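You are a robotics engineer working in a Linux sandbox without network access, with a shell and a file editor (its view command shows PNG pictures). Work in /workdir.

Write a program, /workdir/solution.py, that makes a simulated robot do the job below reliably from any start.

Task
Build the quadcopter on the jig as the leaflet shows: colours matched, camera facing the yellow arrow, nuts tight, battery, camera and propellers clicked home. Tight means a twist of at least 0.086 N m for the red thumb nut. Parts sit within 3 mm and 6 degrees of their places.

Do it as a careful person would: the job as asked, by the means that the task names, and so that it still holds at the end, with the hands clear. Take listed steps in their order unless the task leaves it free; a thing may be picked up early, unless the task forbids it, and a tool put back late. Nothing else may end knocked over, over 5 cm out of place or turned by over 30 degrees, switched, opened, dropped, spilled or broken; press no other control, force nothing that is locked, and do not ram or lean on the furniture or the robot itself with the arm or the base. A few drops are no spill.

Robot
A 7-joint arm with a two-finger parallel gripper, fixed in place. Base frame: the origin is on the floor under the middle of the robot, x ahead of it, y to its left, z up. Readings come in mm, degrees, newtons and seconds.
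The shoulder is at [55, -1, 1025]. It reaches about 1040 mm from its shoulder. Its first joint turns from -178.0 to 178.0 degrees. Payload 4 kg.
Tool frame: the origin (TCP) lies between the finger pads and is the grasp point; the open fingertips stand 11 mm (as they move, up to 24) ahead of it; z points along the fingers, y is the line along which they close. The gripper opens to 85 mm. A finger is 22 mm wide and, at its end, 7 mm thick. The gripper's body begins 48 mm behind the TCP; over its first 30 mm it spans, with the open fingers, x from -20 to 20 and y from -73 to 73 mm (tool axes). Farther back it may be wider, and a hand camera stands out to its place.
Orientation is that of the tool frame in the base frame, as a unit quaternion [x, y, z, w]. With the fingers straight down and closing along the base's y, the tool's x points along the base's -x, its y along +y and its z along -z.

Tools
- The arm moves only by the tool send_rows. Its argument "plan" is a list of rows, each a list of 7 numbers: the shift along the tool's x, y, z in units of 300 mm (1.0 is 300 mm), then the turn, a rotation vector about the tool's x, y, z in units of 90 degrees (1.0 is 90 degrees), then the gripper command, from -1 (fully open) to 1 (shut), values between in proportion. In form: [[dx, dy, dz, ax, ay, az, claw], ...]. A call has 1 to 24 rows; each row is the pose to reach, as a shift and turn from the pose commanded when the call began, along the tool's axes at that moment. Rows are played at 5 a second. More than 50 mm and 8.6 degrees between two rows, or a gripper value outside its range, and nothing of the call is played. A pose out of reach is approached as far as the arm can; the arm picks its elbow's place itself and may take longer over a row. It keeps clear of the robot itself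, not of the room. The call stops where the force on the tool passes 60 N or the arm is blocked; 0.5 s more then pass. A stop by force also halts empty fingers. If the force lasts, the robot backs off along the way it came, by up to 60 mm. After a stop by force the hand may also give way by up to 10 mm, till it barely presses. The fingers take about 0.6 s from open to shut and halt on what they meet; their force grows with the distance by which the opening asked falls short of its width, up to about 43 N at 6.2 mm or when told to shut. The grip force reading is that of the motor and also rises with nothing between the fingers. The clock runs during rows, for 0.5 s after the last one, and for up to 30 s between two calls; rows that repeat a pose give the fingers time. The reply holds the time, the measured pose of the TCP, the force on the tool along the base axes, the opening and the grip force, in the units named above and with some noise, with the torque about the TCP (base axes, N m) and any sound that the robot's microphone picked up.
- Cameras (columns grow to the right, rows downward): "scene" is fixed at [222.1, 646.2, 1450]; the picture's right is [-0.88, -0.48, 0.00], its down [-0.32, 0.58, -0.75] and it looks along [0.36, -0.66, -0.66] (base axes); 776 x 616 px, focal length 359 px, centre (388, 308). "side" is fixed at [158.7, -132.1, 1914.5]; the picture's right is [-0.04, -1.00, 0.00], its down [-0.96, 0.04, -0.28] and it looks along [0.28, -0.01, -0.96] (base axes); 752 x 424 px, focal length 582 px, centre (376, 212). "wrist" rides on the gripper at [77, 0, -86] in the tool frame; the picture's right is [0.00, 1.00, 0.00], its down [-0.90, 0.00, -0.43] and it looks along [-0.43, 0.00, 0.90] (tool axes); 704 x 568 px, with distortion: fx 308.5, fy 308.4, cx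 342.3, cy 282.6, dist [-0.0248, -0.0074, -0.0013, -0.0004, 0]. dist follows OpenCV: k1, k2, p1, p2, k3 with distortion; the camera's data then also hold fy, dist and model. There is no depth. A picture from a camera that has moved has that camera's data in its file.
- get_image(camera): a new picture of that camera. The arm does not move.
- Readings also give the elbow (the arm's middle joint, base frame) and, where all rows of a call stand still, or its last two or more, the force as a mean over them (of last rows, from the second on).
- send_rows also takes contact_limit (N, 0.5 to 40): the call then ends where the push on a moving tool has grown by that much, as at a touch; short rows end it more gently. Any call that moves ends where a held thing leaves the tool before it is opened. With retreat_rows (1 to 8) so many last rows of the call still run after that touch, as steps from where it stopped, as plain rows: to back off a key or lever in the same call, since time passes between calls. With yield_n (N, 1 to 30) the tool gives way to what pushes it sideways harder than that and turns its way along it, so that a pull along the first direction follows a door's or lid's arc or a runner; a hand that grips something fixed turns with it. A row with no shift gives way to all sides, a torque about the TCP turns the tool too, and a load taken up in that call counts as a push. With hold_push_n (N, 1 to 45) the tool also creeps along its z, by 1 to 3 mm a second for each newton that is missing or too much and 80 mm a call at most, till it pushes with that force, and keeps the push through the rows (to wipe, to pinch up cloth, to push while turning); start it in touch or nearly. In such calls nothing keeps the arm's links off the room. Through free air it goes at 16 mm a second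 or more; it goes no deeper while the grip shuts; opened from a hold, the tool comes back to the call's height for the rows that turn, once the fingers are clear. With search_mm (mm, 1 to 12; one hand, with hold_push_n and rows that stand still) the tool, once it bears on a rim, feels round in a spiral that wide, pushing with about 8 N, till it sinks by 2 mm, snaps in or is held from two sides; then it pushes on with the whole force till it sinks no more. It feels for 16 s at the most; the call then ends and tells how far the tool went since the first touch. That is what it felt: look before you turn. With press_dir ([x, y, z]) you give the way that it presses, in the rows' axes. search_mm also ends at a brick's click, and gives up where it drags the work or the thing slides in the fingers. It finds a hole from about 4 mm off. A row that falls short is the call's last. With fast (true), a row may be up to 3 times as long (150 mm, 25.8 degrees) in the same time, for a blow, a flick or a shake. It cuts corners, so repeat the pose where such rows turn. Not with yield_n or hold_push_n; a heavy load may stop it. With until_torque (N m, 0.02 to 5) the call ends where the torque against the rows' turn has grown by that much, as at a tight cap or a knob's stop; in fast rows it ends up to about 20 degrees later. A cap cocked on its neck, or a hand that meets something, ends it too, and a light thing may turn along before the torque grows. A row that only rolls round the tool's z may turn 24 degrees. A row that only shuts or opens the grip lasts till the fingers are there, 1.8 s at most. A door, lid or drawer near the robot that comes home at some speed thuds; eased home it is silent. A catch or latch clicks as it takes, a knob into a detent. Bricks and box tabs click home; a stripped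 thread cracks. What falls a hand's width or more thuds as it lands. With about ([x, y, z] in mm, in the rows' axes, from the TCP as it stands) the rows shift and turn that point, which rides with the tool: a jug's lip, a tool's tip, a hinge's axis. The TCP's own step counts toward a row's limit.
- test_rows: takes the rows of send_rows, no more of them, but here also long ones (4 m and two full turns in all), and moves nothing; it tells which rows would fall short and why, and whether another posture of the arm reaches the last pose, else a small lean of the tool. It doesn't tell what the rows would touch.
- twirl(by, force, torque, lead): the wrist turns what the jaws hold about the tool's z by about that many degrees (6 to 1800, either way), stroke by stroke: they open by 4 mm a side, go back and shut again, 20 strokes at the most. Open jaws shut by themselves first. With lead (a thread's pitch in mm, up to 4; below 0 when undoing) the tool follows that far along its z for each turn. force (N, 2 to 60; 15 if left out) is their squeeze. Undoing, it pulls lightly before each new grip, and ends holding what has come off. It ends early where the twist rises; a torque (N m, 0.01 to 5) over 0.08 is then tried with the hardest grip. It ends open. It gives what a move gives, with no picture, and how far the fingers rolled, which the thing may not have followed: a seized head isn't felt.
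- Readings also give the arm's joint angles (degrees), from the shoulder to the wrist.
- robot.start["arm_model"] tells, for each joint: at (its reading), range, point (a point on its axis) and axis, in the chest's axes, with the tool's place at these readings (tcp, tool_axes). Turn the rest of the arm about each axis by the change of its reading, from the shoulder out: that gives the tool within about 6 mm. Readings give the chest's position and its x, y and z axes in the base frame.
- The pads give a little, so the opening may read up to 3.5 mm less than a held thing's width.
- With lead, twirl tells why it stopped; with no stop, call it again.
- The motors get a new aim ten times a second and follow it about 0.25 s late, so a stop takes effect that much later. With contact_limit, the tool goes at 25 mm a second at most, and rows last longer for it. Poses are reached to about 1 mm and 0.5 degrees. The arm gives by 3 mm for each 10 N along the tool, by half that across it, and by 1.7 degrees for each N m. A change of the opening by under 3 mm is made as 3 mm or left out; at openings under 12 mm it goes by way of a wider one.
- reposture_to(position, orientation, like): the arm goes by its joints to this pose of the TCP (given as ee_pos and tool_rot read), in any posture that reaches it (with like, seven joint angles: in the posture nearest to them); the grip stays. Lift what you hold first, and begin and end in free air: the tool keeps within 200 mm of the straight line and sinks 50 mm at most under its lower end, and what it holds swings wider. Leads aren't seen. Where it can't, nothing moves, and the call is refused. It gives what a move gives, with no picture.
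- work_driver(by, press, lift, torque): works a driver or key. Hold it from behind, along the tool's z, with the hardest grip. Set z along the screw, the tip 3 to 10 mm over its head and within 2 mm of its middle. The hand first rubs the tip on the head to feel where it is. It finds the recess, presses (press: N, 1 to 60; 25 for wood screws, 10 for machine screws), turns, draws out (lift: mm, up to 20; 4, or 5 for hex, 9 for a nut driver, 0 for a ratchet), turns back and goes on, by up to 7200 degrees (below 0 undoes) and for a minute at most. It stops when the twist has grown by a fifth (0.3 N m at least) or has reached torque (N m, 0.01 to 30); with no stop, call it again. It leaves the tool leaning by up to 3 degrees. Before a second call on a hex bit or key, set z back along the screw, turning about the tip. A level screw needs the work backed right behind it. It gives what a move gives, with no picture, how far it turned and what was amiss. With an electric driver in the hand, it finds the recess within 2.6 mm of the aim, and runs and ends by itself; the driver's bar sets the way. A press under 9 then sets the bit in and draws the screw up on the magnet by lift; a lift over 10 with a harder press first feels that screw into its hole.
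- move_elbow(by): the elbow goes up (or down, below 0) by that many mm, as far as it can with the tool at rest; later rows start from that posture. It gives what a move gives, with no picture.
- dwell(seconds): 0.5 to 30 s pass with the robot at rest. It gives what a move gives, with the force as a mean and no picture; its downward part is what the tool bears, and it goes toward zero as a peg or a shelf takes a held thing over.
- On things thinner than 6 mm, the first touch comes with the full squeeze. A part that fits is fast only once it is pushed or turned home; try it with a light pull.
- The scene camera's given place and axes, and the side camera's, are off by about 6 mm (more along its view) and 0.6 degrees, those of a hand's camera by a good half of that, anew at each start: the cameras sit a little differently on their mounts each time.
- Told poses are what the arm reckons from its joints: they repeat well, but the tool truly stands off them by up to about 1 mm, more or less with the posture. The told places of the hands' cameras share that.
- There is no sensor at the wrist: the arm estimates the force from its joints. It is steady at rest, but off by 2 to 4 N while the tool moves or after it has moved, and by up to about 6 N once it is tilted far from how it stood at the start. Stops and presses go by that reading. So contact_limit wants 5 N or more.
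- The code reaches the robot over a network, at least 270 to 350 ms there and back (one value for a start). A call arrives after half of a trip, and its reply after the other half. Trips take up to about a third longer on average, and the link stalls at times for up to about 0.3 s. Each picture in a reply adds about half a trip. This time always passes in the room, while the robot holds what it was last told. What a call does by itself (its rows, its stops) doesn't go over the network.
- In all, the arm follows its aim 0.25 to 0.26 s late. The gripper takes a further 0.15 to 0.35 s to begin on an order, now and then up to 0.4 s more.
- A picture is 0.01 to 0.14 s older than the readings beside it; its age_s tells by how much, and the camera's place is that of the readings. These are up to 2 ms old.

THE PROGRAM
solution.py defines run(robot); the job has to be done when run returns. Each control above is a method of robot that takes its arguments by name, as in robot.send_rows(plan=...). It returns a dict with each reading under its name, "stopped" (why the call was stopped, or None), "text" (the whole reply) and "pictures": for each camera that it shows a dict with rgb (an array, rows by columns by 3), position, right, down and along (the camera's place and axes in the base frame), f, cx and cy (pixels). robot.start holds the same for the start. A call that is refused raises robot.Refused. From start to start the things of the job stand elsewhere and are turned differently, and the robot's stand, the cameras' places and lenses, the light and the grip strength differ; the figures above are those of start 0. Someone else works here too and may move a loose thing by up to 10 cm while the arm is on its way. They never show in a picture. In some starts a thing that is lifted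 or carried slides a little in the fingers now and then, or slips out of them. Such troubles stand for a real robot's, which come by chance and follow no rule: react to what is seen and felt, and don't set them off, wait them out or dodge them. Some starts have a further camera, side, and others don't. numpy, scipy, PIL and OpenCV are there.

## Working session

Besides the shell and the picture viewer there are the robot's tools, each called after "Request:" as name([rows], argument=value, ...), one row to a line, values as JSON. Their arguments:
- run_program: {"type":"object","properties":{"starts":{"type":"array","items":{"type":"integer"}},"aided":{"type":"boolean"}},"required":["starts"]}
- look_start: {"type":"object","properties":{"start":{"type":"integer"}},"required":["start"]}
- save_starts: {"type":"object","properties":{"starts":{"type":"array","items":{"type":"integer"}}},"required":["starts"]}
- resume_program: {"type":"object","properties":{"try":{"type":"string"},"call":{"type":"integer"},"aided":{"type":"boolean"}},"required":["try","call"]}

Start 0 reads:
clock: 0.0
ee_pos: [176.0, -425.0, 1062.4]
tool_rot: [-0.001, 1.0, 0.0, 0.0]
contact_force: [0.0, 0.0, 0.0]
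moment: [0.0, 0.0, 0.0]
finger_gap: 85.2
gripper_force: 0.1
joint angles: [-74.6, 18.1, 0.4, 81.6, -0.1, 80.3, -104.9]
elbow: [90.0, -128.0, 1425.2]
chest position: [0.1, 0.0, 1024.8]
chest axes: [[1.0, 0.0, 0.0], [0.0, 1.0, 0.0], [0.0, 0.0, 1.0]]
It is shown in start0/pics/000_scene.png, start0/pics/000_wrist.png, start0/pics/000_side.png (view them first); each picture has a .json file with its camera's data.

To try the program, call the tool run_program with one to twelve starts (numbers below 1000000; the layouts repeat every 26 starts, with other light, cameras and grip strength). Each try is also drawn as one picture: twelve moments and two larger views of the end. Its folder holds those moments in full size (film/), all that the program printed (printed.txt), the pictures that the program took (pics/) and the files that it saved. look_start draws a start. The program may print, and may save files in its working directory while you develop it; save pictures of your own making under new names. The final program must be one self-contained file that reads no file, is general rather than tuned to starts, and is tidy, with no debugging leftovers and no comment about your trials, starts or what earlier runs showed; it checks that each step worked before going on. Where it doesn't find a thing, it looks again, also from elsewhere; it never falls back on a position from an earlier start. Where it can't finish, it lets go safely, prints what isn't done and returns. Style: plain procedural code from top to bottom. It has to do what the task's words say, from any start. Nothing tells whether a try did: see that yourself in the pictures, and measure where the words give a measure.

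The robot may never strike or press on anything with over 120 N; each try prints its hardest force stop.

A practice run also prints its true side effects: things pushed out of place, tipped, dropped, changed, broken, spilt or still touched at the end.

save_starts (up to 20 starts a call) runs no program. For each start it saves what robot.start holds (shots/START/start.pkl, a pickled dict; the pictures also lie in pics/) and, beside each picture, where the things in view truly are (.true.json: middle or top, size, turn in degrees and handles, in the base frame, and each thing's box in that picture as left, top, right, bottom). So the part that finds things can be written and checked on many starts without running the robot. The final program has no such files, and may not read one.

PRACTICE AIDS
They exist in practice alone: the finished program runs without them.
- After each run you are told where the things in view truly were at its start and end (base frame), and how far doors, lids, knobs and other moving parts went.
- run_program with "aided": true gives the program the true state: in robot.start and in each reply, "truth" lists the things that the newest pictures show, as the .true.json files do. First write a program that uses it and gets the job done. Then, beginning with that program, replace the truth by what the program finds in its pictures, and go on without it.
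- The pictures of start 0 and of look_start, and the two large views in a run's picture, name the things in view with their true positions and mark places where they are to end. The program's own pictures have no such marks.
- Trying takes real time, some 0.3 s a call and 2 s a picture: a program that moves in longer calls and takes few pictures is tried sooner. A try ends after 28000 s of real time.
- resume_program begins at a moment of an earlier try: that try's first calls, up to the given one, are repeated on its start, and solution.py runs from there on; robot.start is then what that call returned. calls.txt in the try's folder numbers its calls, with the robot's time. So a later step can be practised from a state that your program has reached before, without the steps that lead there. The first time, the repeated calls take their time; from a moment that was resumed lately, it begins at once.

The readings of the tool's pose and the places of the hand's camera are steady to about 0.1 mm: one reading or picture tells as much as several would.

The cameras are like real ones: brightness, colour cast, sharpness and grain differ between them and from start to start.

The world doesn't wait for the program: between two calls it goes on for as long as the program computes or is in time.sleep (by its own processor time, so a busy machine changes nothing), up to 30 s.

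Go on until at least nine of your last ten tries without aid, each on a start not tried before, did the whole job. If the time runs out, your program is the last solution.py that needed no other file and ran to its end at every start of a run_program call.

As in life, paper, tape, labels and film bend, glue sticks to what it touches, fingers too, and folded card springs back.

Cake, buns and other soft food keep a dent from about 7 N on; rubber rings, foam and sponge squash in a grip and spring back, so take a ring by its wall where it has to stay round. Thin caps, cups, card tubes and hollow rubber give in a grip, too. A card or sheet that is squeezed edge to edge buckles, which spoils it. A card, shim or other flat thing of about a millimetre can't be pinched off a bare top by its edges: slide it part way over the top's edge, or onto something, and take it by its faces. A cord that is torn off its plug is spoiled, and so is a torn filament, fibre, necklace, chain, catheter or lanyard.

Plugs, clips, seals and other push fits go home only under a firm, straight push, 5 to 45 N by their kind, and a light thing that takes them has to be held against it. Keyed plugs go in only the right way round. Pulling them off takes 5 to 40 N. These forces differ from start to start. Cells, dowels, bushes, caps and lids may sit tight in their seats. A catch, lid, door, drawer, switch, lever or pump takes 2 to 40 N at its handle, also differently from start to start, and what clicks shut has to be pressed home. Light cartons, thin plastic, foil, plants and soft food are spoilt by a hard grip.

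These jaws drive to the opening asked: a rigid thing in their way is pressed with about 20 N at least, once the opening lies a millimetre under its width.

```bash
cd /workdir; ls -laR . | head -50; cat start0/pics/*.json; nproc; python3 -c "import cv2, scipy, numpy; print(cv2.__version__, scipy.__version__, numpy.__version__)"
```

```text
.:
total 16
drwxr-xr-x  4 agent agent 4096 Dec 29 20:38 .
drwxr-xr-x 22 root  root  4096 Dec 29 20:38 ..
drwxr-xr-x  2 agent agent 4096 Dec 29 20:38 pics
drwxr-xr-x  3 agent agent 4096 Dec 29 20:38 start0

./pics:
total 8
drwxr-xr-x 2 agent agent 4096 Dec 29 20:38 .
drwxr-xr-x 4 agent agent 4096 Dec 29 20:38 ..

./start0:
total 12
drwxr-xr-x 3 agent agent 4096 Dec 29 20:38 .
drwxr-xr-x 4 agent agent 4096 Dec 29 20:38 ..
drwxr-xr-x 2 agent agent 4096 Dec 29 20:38 pics

./start0/pics:
total 1856
drwxr-xr-x 2 agent agent   4096 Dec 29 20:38 .
drwxr-xr-x 3 agent agent   4096 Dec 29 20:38 ..
-rw-r--r-- 1 agent agent    196 Jan  1  1970 000_scene.json
-rw-r--r-- 1 agent agent 848074 Jan  1  1970 000_scene.png
-rw-r--r-- 1 agent agent    198 Jan  1  1970 000_side.json
-rw-r--r-- 1 agent agent 471636 Jan  1  1970 000_side.png
-rw-r--r-- 1 agent agent    273 Jan  1  1970 000_wrist.json
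-rw-r--r-- 1 agent agent 552296 Jan  1  1970 000_wrist.png
{"position": [222.1, 646.2, 1450.0], "right": [-0.8786, -0.4775, 0.0], "down": [-0.3153, 0.5801, -0.751], "along": [0.3586, -0.6599, -0.6603], "f": 359.3, "cx": 388.0, "cy": 308.0, "age_s": 0.094}{"position": [158.7, -132.1, 1914.5], "right": [-0.0414, -0.9991, 0.0], "down": [-0.9585, 0.0397, -0.2822], "along": [0.2819, -0.0117, -0.9594], "f": 582.5, "cx": 376.0, "cy": 212.0, "age_s": 0.119}{"position": [100.1, -425.0, 1148.0], "right": [-0.0017, 1.0, 0.0014], "down": [0.9027, 0.001, 0.4303], "along": [0.4303, 0.002, -0.9027], "f": 308.5, "cx": 342.3, "cy": 282.6, "fy": 308.4, "dist": [-0.0248, -0.0074, -0.0013, -0.0004, 0], "model": "radial", "age_s": 0.021}2
4.12.0 1.16.1 2.3.5
```

View /workdir/start0/pics/000_scene.png

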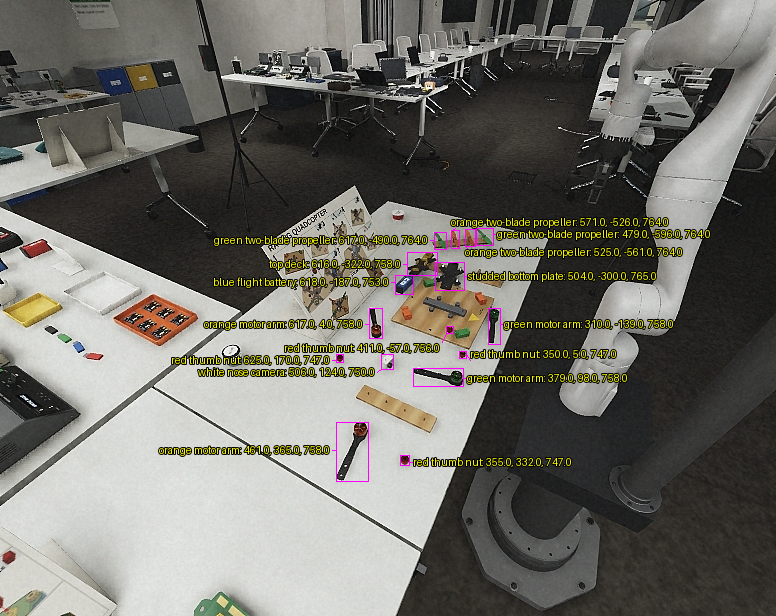

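View /workdir/start0/pics/000_wrist.png

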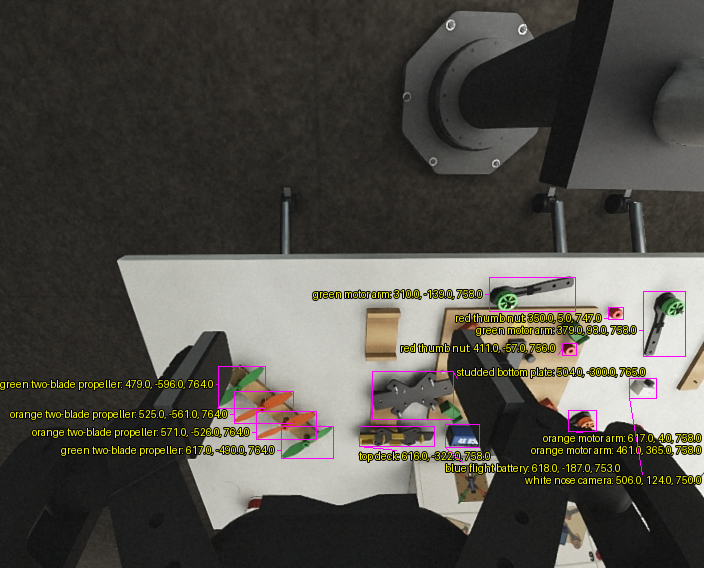

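View /workdir/start0/pics/000_side.png

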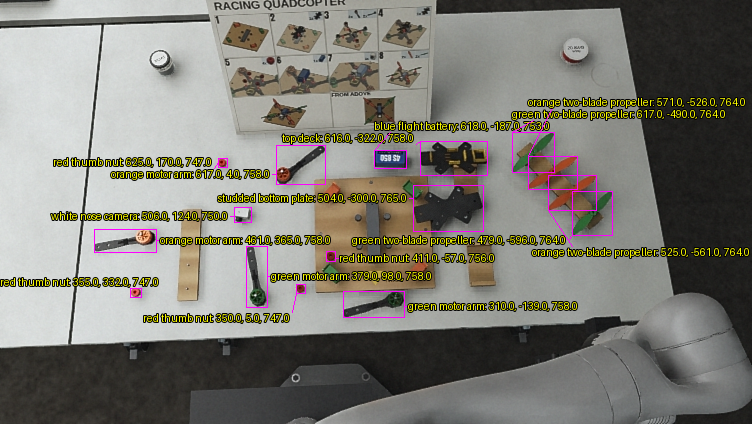

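Request:
save_starts(starts=[0,1,2,3,4,5,6,7,8,9,10,11,12])

```text
shots/0: start.pkl, pics/000_scene.true.json, pics/000_wrist.true.json, pics/000_side.true.json
shots/1: start.pkl, pics/000_scene.true.json, pics/000_wrist.true.json, pics/000_side.true.json
shots/2: start.pkl, pics/000_scene.true.json, pics/000_wrist.true.json, pics/000_side.true.json
shots/3: start.pkl, pics/000_scene.true.json, pics/000_wrist.true.json, pics/000_side.true.json
shots/4: start.pkl, pics/000_scene.true.json, pics/000_wrist.true.json, pics/000_side.true.json
shots/5: start.pkl, pics/000_scene.true.json, pics/000_wrist.true.json, pics/000_side.true.json
shots/6: start.pkl, pics/000_scene.true.json, pics/000_wrist.true.json, pics/000_side.true.json
shots/7: start.pkl, pics/000_scene.true.json, pics/000_wrist.true.json, pics/000_side.true.json
shots/8: start.pkl, pics/000_scene.true.json, pics/000_wrist.true.json, pics/000_side.true.json
shots/9: start.pkl, pics/000_scene.true.json, pics/000_wrist.true.json, pics/000_side.true.json
shots/10: start.pkl, pics/000_scene.true.json, pics/000_wrist.true.json, pics/000_side.true.json
shots/11: start.pkl, pics/000_scene.true.json, pics/000_wrist.true.json, pics/000_side.true.json
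shots/12: start.pkl, pics/000_scene.true.json, pics/000_wrist.true.json, pics/000_side.true.json
```

Request:
save_starts(starts=[13,14,15,16,17,18,19,20,21,22,23,24,25])

```text
shots/13: start.pkl, pics/000_scene.true.json, pics/000_wrist.true.json, pics/000_side.true.json
shots/14: start.pkl, pics/000_scene.true.json, pics/000_wrist.true.json, pics/000_side.true.json
shots/15: start.pkl, pics/000_scene.true.json, pics/000_wrist.true.json, pics/000_side.true.json
shots/16: start.pkl, pics/000_scene.true.json, pics/000_wrist.true.json, pics/000_side.true.json
shots/17: start.pkl, pics/000_scene.true.json, pics/000_wrist.true.json, pics/000_side.true.json
shots/18: start.pkl, pics/000_scene.true.json, pics/000_wrist.true.json, pics/000_side.true.json
shots/19: start.pkl, pics/000_scene.true.json, pics/000_wrist.true.json, pics/000_side.true.json
shots/20: start.pkl, pics/000_scene.true.json, pics/000_wrist.true.json, pics/000_side.true.json
shots/21: start.pkl, pics/000_scene.true.json, pics/000_wrist.true.json, pics/000_side.true.json
shots/22: start.pkl, pics/000_scene.true.json, pics/000_wrist.true.json, pics/000_side.true.json
shots/23: start.pkl, pics/000_scene.true.json, pics/000_wrist.true.json, pics/000_side.true.json
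shots/24: start.pkl, pics/000_scene.true.json, pics/000_wrist.true.json, pics/000_side.true.json
shots/25: start.pkl, pics/000_scene.true.json, pics/000_wrist.true.json, pics/000_side.true.json
```

```bash
cd /workdir; ls -R shots/0; cat shots/0/pics/000_side.true.json; python3 -c "
import pickle
d=pickle.load(open('shots/0/start.pkl','rb'))
for k,v in d.items():
    if k=='pictures':
        for c,p in v.items(): print(c,{a:(b if a!='rgb' else b.shape) for a,b in p.items()})
    else: print(k,v)
"
```

```text
shots/0:
pics
start.pkl

shots/0/pics:
000_scene.json
000_scene.png
000_scene.true.json
000_side.json
000_side.png
000_side.true.json
000_wrist.json
000_wrist.png
000_wrist.true.json
{"time_s": 0.0, "things": [{"name": "studded bottom plate", "centre": [504.0, -300.0, 765.0], "size": [89.0, 140.0, 20.0], "yaw": 10.0, "tilt": 5, "foot_top_z": [749.0, 781.0], "box": [413, 185, 483, 231]}, {"name": "green motor arm", "centre": [379.0, 98.0, 758.0], "size": [123.0, 28.0, 36.0], "yaw": -169.0, "tilt": 0, "foot_top_z": [740.0, 776.0], "box": [246, 246, 267, 307]}, {"name": "orange motor arm", "centre": [617.0, 4.0, 758.0], "size": [123.0, 28.0, 36.0], "yaw": 127.0, "tilt": 0, "foot_top_z": [740.0, 776.0], "box": [276, 145, 325, 184]}, {"name": "green motor arm", "centre": [310.0, -139.0, 758.0], "size": [123.0, 28.0, 36.0], "yaw": -77.0, "tilt": 0, "foot_top_z": [740.0, 776.0], "box": [343, 291, 404, 317]}, {"name": "orange motor arm", "centre": [461.0, 365.0, 758.0], "size": [123.0, 28.0, 36.0], "yaw": -81.0, "tilt": 0, "foot_top_z": [740.0, 776.0], "box": [94, 229, 156, 252]}, {"name": "top deck", "centre": [616.0, -322.0, 758.0], "size": [89.0, 140.0, 12.0], "yaw": 0.0, "tilt": 17, "foot_top_z": [740.0, 777.0], "box": [420, 141, 487, 175]}, {"name": "red thumb nut",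 "centre": [625.0, 170.0, 747.0], "size": [18.0, 18.0, 14.0], "yaw": -16.0, "tilt": 0, "foot_top_z": [740.0, 754.0], "box": [218, 158, 227, 167]}, {"name": "red thumb nut", "centre": [411.0, -57.0, 756.0], "size": [18.0, 18.0, 14.0], "yaw": 11.0, "tilt": 0, "foot_top_z": [749.0, 763.0], "box": [326, 251, 335, 261]}, {"name": "red thumb nut", "centre": [355.0, 332.0, 747.0], "size": [18.0, 18.0, 14.0], "yaw": 62.0, "tilt": 0, "foot_top_z": [740.0, 754.0], "box": [130, 288, 141, 297]}, {"name": "red thumb nut", "centre": [350.0, 5.0, 747.0], "size": [18.0, 18.0, 14.0], "yaw": -108.0, "tilt": 0, "foot_top_z": [740.0, 754.0], "box": [296, 284, 305, 293]}, {"name": "blue flight battery", "centre": [618.0, -187.0, 753.0], "size": [30.0, 68.0, 27.0], "yaw": -4.0, "tilt": 0, "foot_top_z": [740.0, 767.0], "box": [374, 150, 406, 168]}, {"name": "white nose camera", "centre": [506.0, 124.0, 750.0], "size": [21.0, 29.0, 29.0], "yaw": 160.0, "tilt": 90, "foot_top_z": [740.0, 761.0], "box": [234, 207, 251, 222]}, {"name": "green two-blade propeller", "centre": [479.0, -596.0, 764.0], "size": [127.0, 18.0, 8.0], "yaw": -49.0, "tilt": 0, "foot_top_z": [760.0, 768.0], "box": [572, 191, 612, 235]}, {"name": "orange two-blade propeller", "centre": [525.0, -561.0, 764.0], "size": [127.0, 18.0, 8.0], "yaw": -56.0, "tilt": 0, "foot_top_z": [760.0, 768.0], "box": [548, 175, 596, 210]}, {"name": "green two-blade propeller", "centre": [617.0, -490.0, 764.0], "size": [127.0, 18.0, 8.0], "yaw": -51.0, "tilt": 0, "foot_top_z": [760.0, 768.0], "box": [512, 132, 554, 172]}, {"name": "orange two-blade propeller", "centre": [571.0, -526.0, 764.0], "size": [127.0, 18.0, 8.0], "yaw": -58.0, "tilt": 0, "foot_top_z": [760.0, 768.0], "box": [528, 156, 577, 189]}]}stopped None
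text clock: 0.0
ee_pos: [176.0, -425.0, 1062.4]
tool_rot: [-0.001, 1.0, 0.0, 0.0]
contact_force: [0.0, 0.0, 0.0]
moment: [0.0, 0.0, 0.0]
finger_gap: 85.2
gripper_force: 0.1
joint angles: [-74.6, 18.1, 0.4, 81.6, -0.1, 80.3, -104.9]
elbow: [90.0, -128.0, 1425.2]
chest position: [0.1, 0.0, 1024.8]
chest axes: [[1.0, 0.0, 0.0], [0.0, 1.0, 0.0], [0.0, 0.0, 1.0]]
clock 0.0
ee_pos [176.0, -425.0, 1062.4]
tool_rot [-0.001, 1.0, 0.0, 0.0]
contact_force [0.0, 0.0, 0.0]
moment [0.0, 0.0, 0.0]
finger_gap 85.2
gripper_force 0.1
joint angles [-74.6, 18.1, 0.4, 81.6, -0.1, 80.3, -104.9]
elbow [90.0, -128.0, 1425.2]
chest position [0.1, 0.0, 1024.8]
chest axes [[1.0, 0.0, 0.0], [0.0, 1.0, 0.0], [0.0, 0.0, 1.0]]
scene {'position': array([ 222.1,  646.2, 1450. ]), 'right': array([-0.8786, -0.4775,  0.    ]), 'down': array([-0.3153,  0.5801, -0.751 ]), 'along': array([ 0.3586, -0.6599, -0.6603]), 'f': 359.3, 'cx': 388.0, 'cy': 308.0, 'age_s': 0.094, 'rgb': (616, 776, 3)}
wrist {'position': array([ 100.1, -425. , 1148. ]), 'right': array([-0.0017,  1.    ,  0.0014]), 'down': array([0.9027, 0.001 , 0.4303]), 'along': array([ 0.4303,  0.002 , -0.9027]), 'f': 308.5, 'cx': 342.3, 'cy': 282.6, 'fy': 308.4, 'dist': array([-0.0248, -0.0074, -0.0013, -0.0004,  0.    ]), 'model': 'radial', 'age_s': 0.021, 'rgb': (568, 704, 3)}
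side {'position': array([ 158.7, -132.1, 1914.5]), 'right': array([-0.0414, -0.9991,  0.    ]), 'down': array([-0.9585,  0.0397, -0.2822]), 'along': array([ 0.2819, -0.0117, -0.9594]), 'f': 582.5, 'cx': 376.0, 'cy': 212.0, 'age_s': 0.119, 'rgb': (424, 752, 3)}
arm_model {'at': [-74.61, 18.11, 0.42, 81.6, -0.13, 80.33, -104.87], 'range': [[-175.0, 175.0], [-126.0, 126.0], [-175.0, 175.0], [2.0, 145.0], [-175.0, 175.0], [-117.0, 117.0], [-175.0, 175.0]], 'point': [[60.0, 0.0, -128.4], [54.8, -1.4, 0.0], [66.0, -66.2, 200.0], [89.5, -127.6, 399.9], [148.7, -324.4, 364.7], [175.9, -425.2, 346.9], [176.0, -425.0, 179.4]], 'axis': [[0.0, 0.0, 1.0], [0.9642, 0.2653, 0.0], [-0.0825, 0.2997, -0.9505], [0.966, 0.2587, -0.0023], [-0.2546, 0.9522, 0.1687], [0.9661, 0.2583, 0.0], [0.0002, -0.0008, 1.0]], 'slides': [False, False, False, False, False, False, False], 'tcp': [176.0, -424.9, 37.4], 'tool_axes': [[-1.0, -0.0017, 0.0002], [-0.0017, 1.0, 0.0008], [-0.0002, 0.0008, -1.0]]}
```

```bash
cd /workdir; mkdir -p view; python3 -c "
import cv2, numpy as np, pickle
for g in range(0,26,6):
    ims=[]
    for s in range(g,min(g+6,26)):
        d=pickle.load(open(f'shots/{s}/start.pkl','rb'))
        p=d['pictures']
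        im=p['side']['rgb'][:,:,::-1] if 'side' in p else np.zeros((424,752,3),np.uint8)
        im=cv2.resize(im,(752,424)).copy()
        cv2.putText(im,str(s),(10,30),0,1,(0,0,255),2)
        ims.append(im)
        print(s,list(p),d['ee_pos'],d['tool_rot'],d['joint angles'],d['chest position'],[ (c,p[c]['rgb'].shape,p[c]['position'],p[c]['f']) for c in p])
    while len(ims)<6: ims.append(np.zeros_like(ims[0]))
    cv2.imwrite(f'view/side_{g}.png',np.vstack([np.hstack(ims[i:i+2]) for i in (0,2,4)]))
"
```

```text
0 ['scene', 'wrist', 'side'] [176.0, -425.0, 1062.4] [-0.001, 1.0, 0.0, 0.0] [-74.6, 18.1, 0.4, 81.6, -0.1, 80.3, -104.9] [0.1, 0.0, 1024.8] [('scene', (616, 776, 3), array([ 222.1,  646.2, 1450. ]), 359.3), ('wrist', (568, 704, 3), array([ 100.1, -425. , 1148. ]), 308.5), ('side', (424, 752, 3), array([ 158.7, -132.1, 1914.5]), 582.5)]
1 ['scene', 'wrist', 'side'] [311.1, 338.7, 998.7] [0.0, 1.0, 0.0, 0.0] [52.3, 18.0, -1.3, 93.8, 0.5, 68.1, 126.3] [-0.2, 0.1, 1024.8] [('scene', (616, 776, 3), array([ 402.5, -645.3, 1451.3]), 296.4), ('wrist', (568, 704, 3), array([ 235. ,  338.1, 1084.3]), 308.5), ('side', (424, 752, 3), array([ 203. ,  250.4, 1921. ]), 530.4)]
2 ['scene', 'wrist', 'side'] [445.0, 311.8, 1050.1] [0.0, 1.0, 0.0, 0.001] [37.7, 26.0, -2.0, 72.0, 1.0, 82.0, 140.4] [-0.0, -0.1, 1024.8] [('scene', (616, 776, 3), array([  54.5,  645.5, 1287.9]), 368.9), ('wrist', (568, 704, 3), array([ 369. ,  312.3, 1135.9]), 308.5), ('side', (424, 752, 3), array([ -62.6,  423.3, 1688.7]), 411.1)]
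3 ['scene', 'wrist', 'side'] [204.0, 411.9, 1000.7] [0.0, 1.0, 0.0, 0.0] [70.8, 19.8, 0.3, 90.8, -0.1, 69.4, 109.6] [0.1, 0.1, 1024.8] [('scene', (616, 776, 3), array([ 402. , -645.3, 1451. ]), 350.0), ('wrist', (568, 704, 3), array([ 126.7,  412.4, 1086.7]), 308.5), ('side', (424, 752, 3), array([ 282.5,  -34.5, 1825.6]), 416.4)]
4 ['scene', 'wrist', 'side'] [386.6, -290.3, 1040.4] [0.001, 1.0, 0.0, 0.0] [-35.1, 18.1, 9.2, 85.8, -2.9, 76.3, -135.5] [0.0, -0.0, 1024.8] [('scene', (616, 776, 3), array([ 402.7,  496.5, 1290. ]), 296.0), ('wrist', (568, 704, 3), array([ 309.8, -291. , 1125.9]), 308.5), ('side', (424, 752, 3), array([ 153.8,  609.2, 1543.7]), 439.5)]
5 ['scene', 'wrist', 'side'] [230.9, 397.9, 1025.6] [0.0, 1.0, 0.0, 0.001] [65.5, 18.3, -1.5, 88.3, 0.6, 73.5, 112.9] [-0.0, -0.1, 1024.9] [('scene', (616, 776, 3), array([ 400.8, -495.6, 1290.1]), 334.1), ('wrist', (568, 704, 3), array([ 153.5,  397.8, 1111.3]), 308.5), ('side', (424, 752, 3), array([ 285.1,   20.7, 1885.5]), 563.6)]
6 ['scene', 'wrist', 'side'] [246.5, 341.7, 1045.8] [-0.001, 1.0, -0.001, 0.001] [60.3, 11.8, -1.2, 93.2, 0.4, 75.0, 118.6] [-0.0, -0.0, 1024.8] [('scene', (616, 776, 3), array([ 400.2, -495.7, 1290. ]), 303.5), ('wrist', (568, 704, 3), array([ 170.3,  341.6, 1131.8]), 308.5), ('side', (424, 752, 3), array([-426.1,  447.7, 1098. ]), 552.4)]
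7 ['scene', 'wrist', 'side'] [485.0, 245.5, 992.8] [0.0, 1.0, 0.0, 0.0] [12.7, 30.0, -28.3, 80.1, 14.3, 73.3, 138.2] [-0.0, -0.0, 1024.7] [('scene', (616, 776, 3), array([  53.3, -498.1, 1449.4]), 392.4), ('wrist', (568, 704, 3), array([ 408.2,  244.9, 1078.7]), 308.5), ('side', (424, 752, 3), array([ 692.9, -215.8, 1846.6]), 479.5)]
8 ['scene', 'wrist', 'side'] [434.5, 148.6, 1059.5] [0.0, 1.0, 0.0, 0.0] [-14.8, 19.6, -50.5, 87.7, 15.2, 79.8, 143.3] [0.1, -0.1, 1024.8] [('scene', (616, 776, 3), array([ 222.6,  499. , 1288.7]), 260.0), ('wrist', (568, 704, 3), array([ 357.5,  147.8, 1145.6]), 308.5), ('side', (424, 752, 3), array([ 408.4,   88.5, 1877. ]), 511.5)]
9 ['scene', 'wrist', 'side'] [235.5, 395.0, 1045.4] [0.0, 1.0, 0.0, 0.0] [64.9, 17.5, -1.3, 85.6, 0.3, 76.9, 113.8] [-0.0, 0.1, 1024.7] [('scene', (616, 776, 3), array([ 400. ,  498.1, 1448.3]), 351.8), ('wrist', (568, 704, 3), array([ 158. ,  394.5, 1131.4]), 308.5), ('side', (424, 752, 3), array([ 562.9, -374.8, 1627.2]), 452.6)]
10 ['scene', 'wrist', 'side'] [458.5, 33.0, 1094.4] [0.001, 1.0, -0.001, 0.0] [-43.8, 36.1, -89.4, 82.4, 36.4, 95.8, 138.6] [-0.1, 0.0, 1024.9] [('scene', (616, 776, 3), array([  52.9, -646.7, 1450.1]), 324.9), ('wrist', (568, 704, 3), array([ 381.4,   32.6, 1180. ]), 308.5), ('side', (424, 752, 3), array([  149.6, -1234.7,  1644.4]), 582.5)]
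11 ['scene', 'wrist', 'side'] [460.2, -20.9, 1056.2] [0.001, 1.0, 0.0, 0.002] [123.7, -43.4, 81.2, 91.6, 43.1, 94.7, 138.7] [0.0, 0.1, 1024.8] [('scene', (616, 776, 3), array([ 399.4,  648.9, 1288.2]), 260.0), ('wrist', (568, 704, 3), array([ 383.6,  -19.9, 1141.6]), 308.5), ('side', (424, 752, 3), array([ 196.3,  287.2, 1907.8]), 436.4)]
12 ['scene', 'wrist', 'side'] [143.3, -437.1, 1027.9] [0.001, 1.0, -0.001, 0.0] [-78.2, 19.6, 1.6, 85.8, -0.5, 74.5, -100.2] [-0.0, 0.0, 1024.8] [('scene', (616, 776, 3), array([ 222.3,  495.1, 1291.5]), 298.2), ('wrist', (568, 704, 3), array([  67.1, -436.2, 1113.8]), 308.5), ('side', (424, 752, 3), array([ 255.5,  158.1, 1825.7]), 492.7)]
13 ['scene', 'wrist', 'side'] [126.8, -401.4, 1089.6] [0.0, 1.0, 0.0, -0.001] [-80.2, 13.0, 0.6, 83.6, -0.1, 83.5, -99.2] [-0.0, 0.1, 1024.7] [('scene', (616, 776, 3), array([ 220.7, -647.7, 1448.5]), 312.8), ('wrist', (568, 704, 3), array([  49.1, -400.8, 1175.5]), 308.5), ('side', (424, 752, 3), array([  58.6, -113.6, 2192. ]), 582.5)]
14 ['scene', 'wrist', 'side'] [458.5, 39.5, 1021.1] [0.001, 1.0, 0.001, 0.001] [131.6, -41.0, 88.1, 96.5, 41.1, 86.2, 132.6] [0.1, 0.0, 1024.8] [('scene', (616, 776, 3), array([  53.2,  648.9, 1449.1]), 284.7), ('wrist', (568, 704, 3), array([ 380.9,   39.8, 1106.8]), 308.5), ('side', (424, 752, 3), array([ 183.6,  144.5, 1914.8]), 574.2)]
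15 ['scene', 'wrist', 'side'] [427.4, 202.9, 1084.0] [0.0, 1.0, 0.0, 0.0] [-1.2, 19.8, -43.4, 81.0, 13.5, 84.5, 138.3] [0.0, 0.0, 1025.0] [('scene', (616, 776, 3), array([ 222.5,  496.7, 1289.8]), 332.7), ('wrist', (568, 704, 3), array([ 350.1,  202.6, 1169.8]), 308.5), ('side', (424, 752, 3), array([ 494.8,  -77.7, 1884.8]), 524.9)]
16 ['scene', 'wrist', 'side'] [282.9, 362.5, 993.0] [0.0, 1.0, 0.0, 0.0] [56.7, 18.8, -2.0, 93.8, 0.7, 67.3, 121.1] [-0.0, 0.0, 1024.7] [('scene', (616, 776, 3), array([ 221.1, -645.5, 1290.4]), 357.5), ('wrist', (568, 704, 3), array([ 205.6,  362.7, 1078.8]), 308.5), ('side', (424, 752, 3), array([ 553.7, -461.3, 1515.2]), 437.2)]
17 ['scene', 'wrist', 'side'] [287.5, 359.1, 1038.1] [0.0, 1.0, 0.0, 0.0] [57.0, 16.7, -0.7, 88.0, 0.2, 75.2, 122.3] [-0.1, -0.1, 1024.8] [('scene', (616, 776, 3), array([ 399.1,  647. , 1288.9]), 320.9), ('wrist', (568, 704, 3), array([ 209.8,  359.1, 1124.1]), 308.5), ('side', (424, 752, 3), array([-399.6,  524.7, 1064.6]), 561.8)]
18 ['scene', 'wrist', 'side'] [463.2, 68.1, 1058.9] [-0.002, 1.0, 0.0, 0.002] [-30.3, 22.9, -58.3, 86.8, 19.7, 81.1, 151.3] [-0.1, 0.0, 1024.8] [('scene', (616, 776, 3), array([  53.6,  500.8, 1449.4]), 290.1), ('wrist', (568, 704, 3), array([ 386.9,   68.1, 1144.6]), 308.5), ('side', (424, 752, 3), array([ 104.8,  196. , 1856.9]), 582.5)]
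19 ['scene', 'wrist', 'side'] [403.7, 117.4, 1087.4] [0.0, 1.0, 0.001, 0.001] [-29.3, 14.7, -61.3, 89.9, 13.0, 83.0, 147.3] [0.1, -0.1, 1024.8] [('scene', (616, 776, 3), array([ 219.5,  646.1, 1448.1]), 292.9), ('wrist', (568, 704, 3), array([ 327. ,  118. , 1173.4]), 308.5), ('side', (424, 752, 3), array([-451.5,  543. , 1799.2]), 582.5)]
20 ['scene', 'wrist', 'side'] [97.7, 449.1, 1017.1] [0.0, 1.0, 0.0, 0.0] [82.5, 21.0, -3.6, 85.9, 1.3, 73.1, 93.8] [0.2, -0.0, 1024.7] [('scene', (616, 776, 3), array([ 400.3, -495.1, 1290.7]), 371.5), ('wrist', (568, 704, 3), array([  20.7,  448.2, 1103.1]), 308.5), ('side', (424, 752, 3), array([  61.5,  325.1, 1884.3]), 498.9)]
21 ['scene', 'wrist', 'side'] [456.2, 213.7, 1025.4] [-0.003, 1.0, -0.002, 0.001] [5.5, 24.2, -34.4, 84.1, 14.0, 75.9, 139.4] [-0.1, 0.1, 1024.8] [('scene', (616, 776, 3), array([ 402.3, -645.8, 1450.6]), 335.8), ('wrist', (568, 704, 3), array([ 379.9,  213.2, 1111.1]), 308.5), ('side', (424, 752, 3), array([  39.9,  291.2, 1796.7]), 578.1)]
22 ['scene', 'wrist', 'side'] [406.5, 120.4, 1093.6] [-0.001, 1.0, 0.001, 0.002] [-26.6, 14.2, -58.2, 88.5, 12.1, 83.9, 148.1] [-0.3, -0.0, 1024.9] [('scene', (616, 776, 3), array([ 400.2, -494.6, 1291.7]), 346.7), ('wrist', (568, 704, 3), array([ 329.6,  120.8, 1179.4]), 308.5), ('side', (424, 752, 3), array([-180.7,  351.5, 1740.5]), 541.0)]
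23 ['scene', 'wrist', 'side'] [437.6, -217.8, 1064.7] [0.001, 1.0, 0.001, 0.0] [-5.8, 18.8, 34.8, 83.0, -10.8, 81.5, -139.3] [-0.1, 0.0, 1025.0] [('scene', (616, 776, 3), array([ 223.5,  647.2, 1290.2]), 309.8), ('wrist', (568, 704, 3), array([ 359.9, -218.7, 1150.5]), 308.5), ('side', (424, 752, 3), array([  11.4,  769.7, 1455.1]), 487.0)]
24 ['scene', 'wrist', 'side'] [437.3, 112.3, 1010.1] [0.0, 1.0, 0.001, 0.001] [-21.5, 21.2, -52.0, 96.2, 17.5, 71.1, 145.7] [-0.2, 0.0, 1024.7] [('scene', (616, 776, 3), array([  52.5,  647.2, 1289.4]), 304.2), ('wrist', (568, 704, 3), array([ 361. ,  111.6, 1095.9]), 308.5), ('side', (424, 752, 3), array([ 332.3,  192.4, 1880.2]), 537.1)]
25 ['scene', 'wrist', 'side'] [257.5, 381.2, 1016.8] [0.0, 1.0, 0.0, 0.0] [61.4, 18.1, -1.4, 90.1, 0.5, 71.7, 117.2] [0.1, -0.0, 1024.7] [('scene', (616, 776, 3), array([ 223.3, -645.4, 1292.8]), 322.7), ('wrist', (568, 704, 3), array([ 181.1,  382.1, 1102.5]), 308.5), ('side', (424, 752, 3), array([ 271.5,   10.2, 1821.5]), 582.5)]
```

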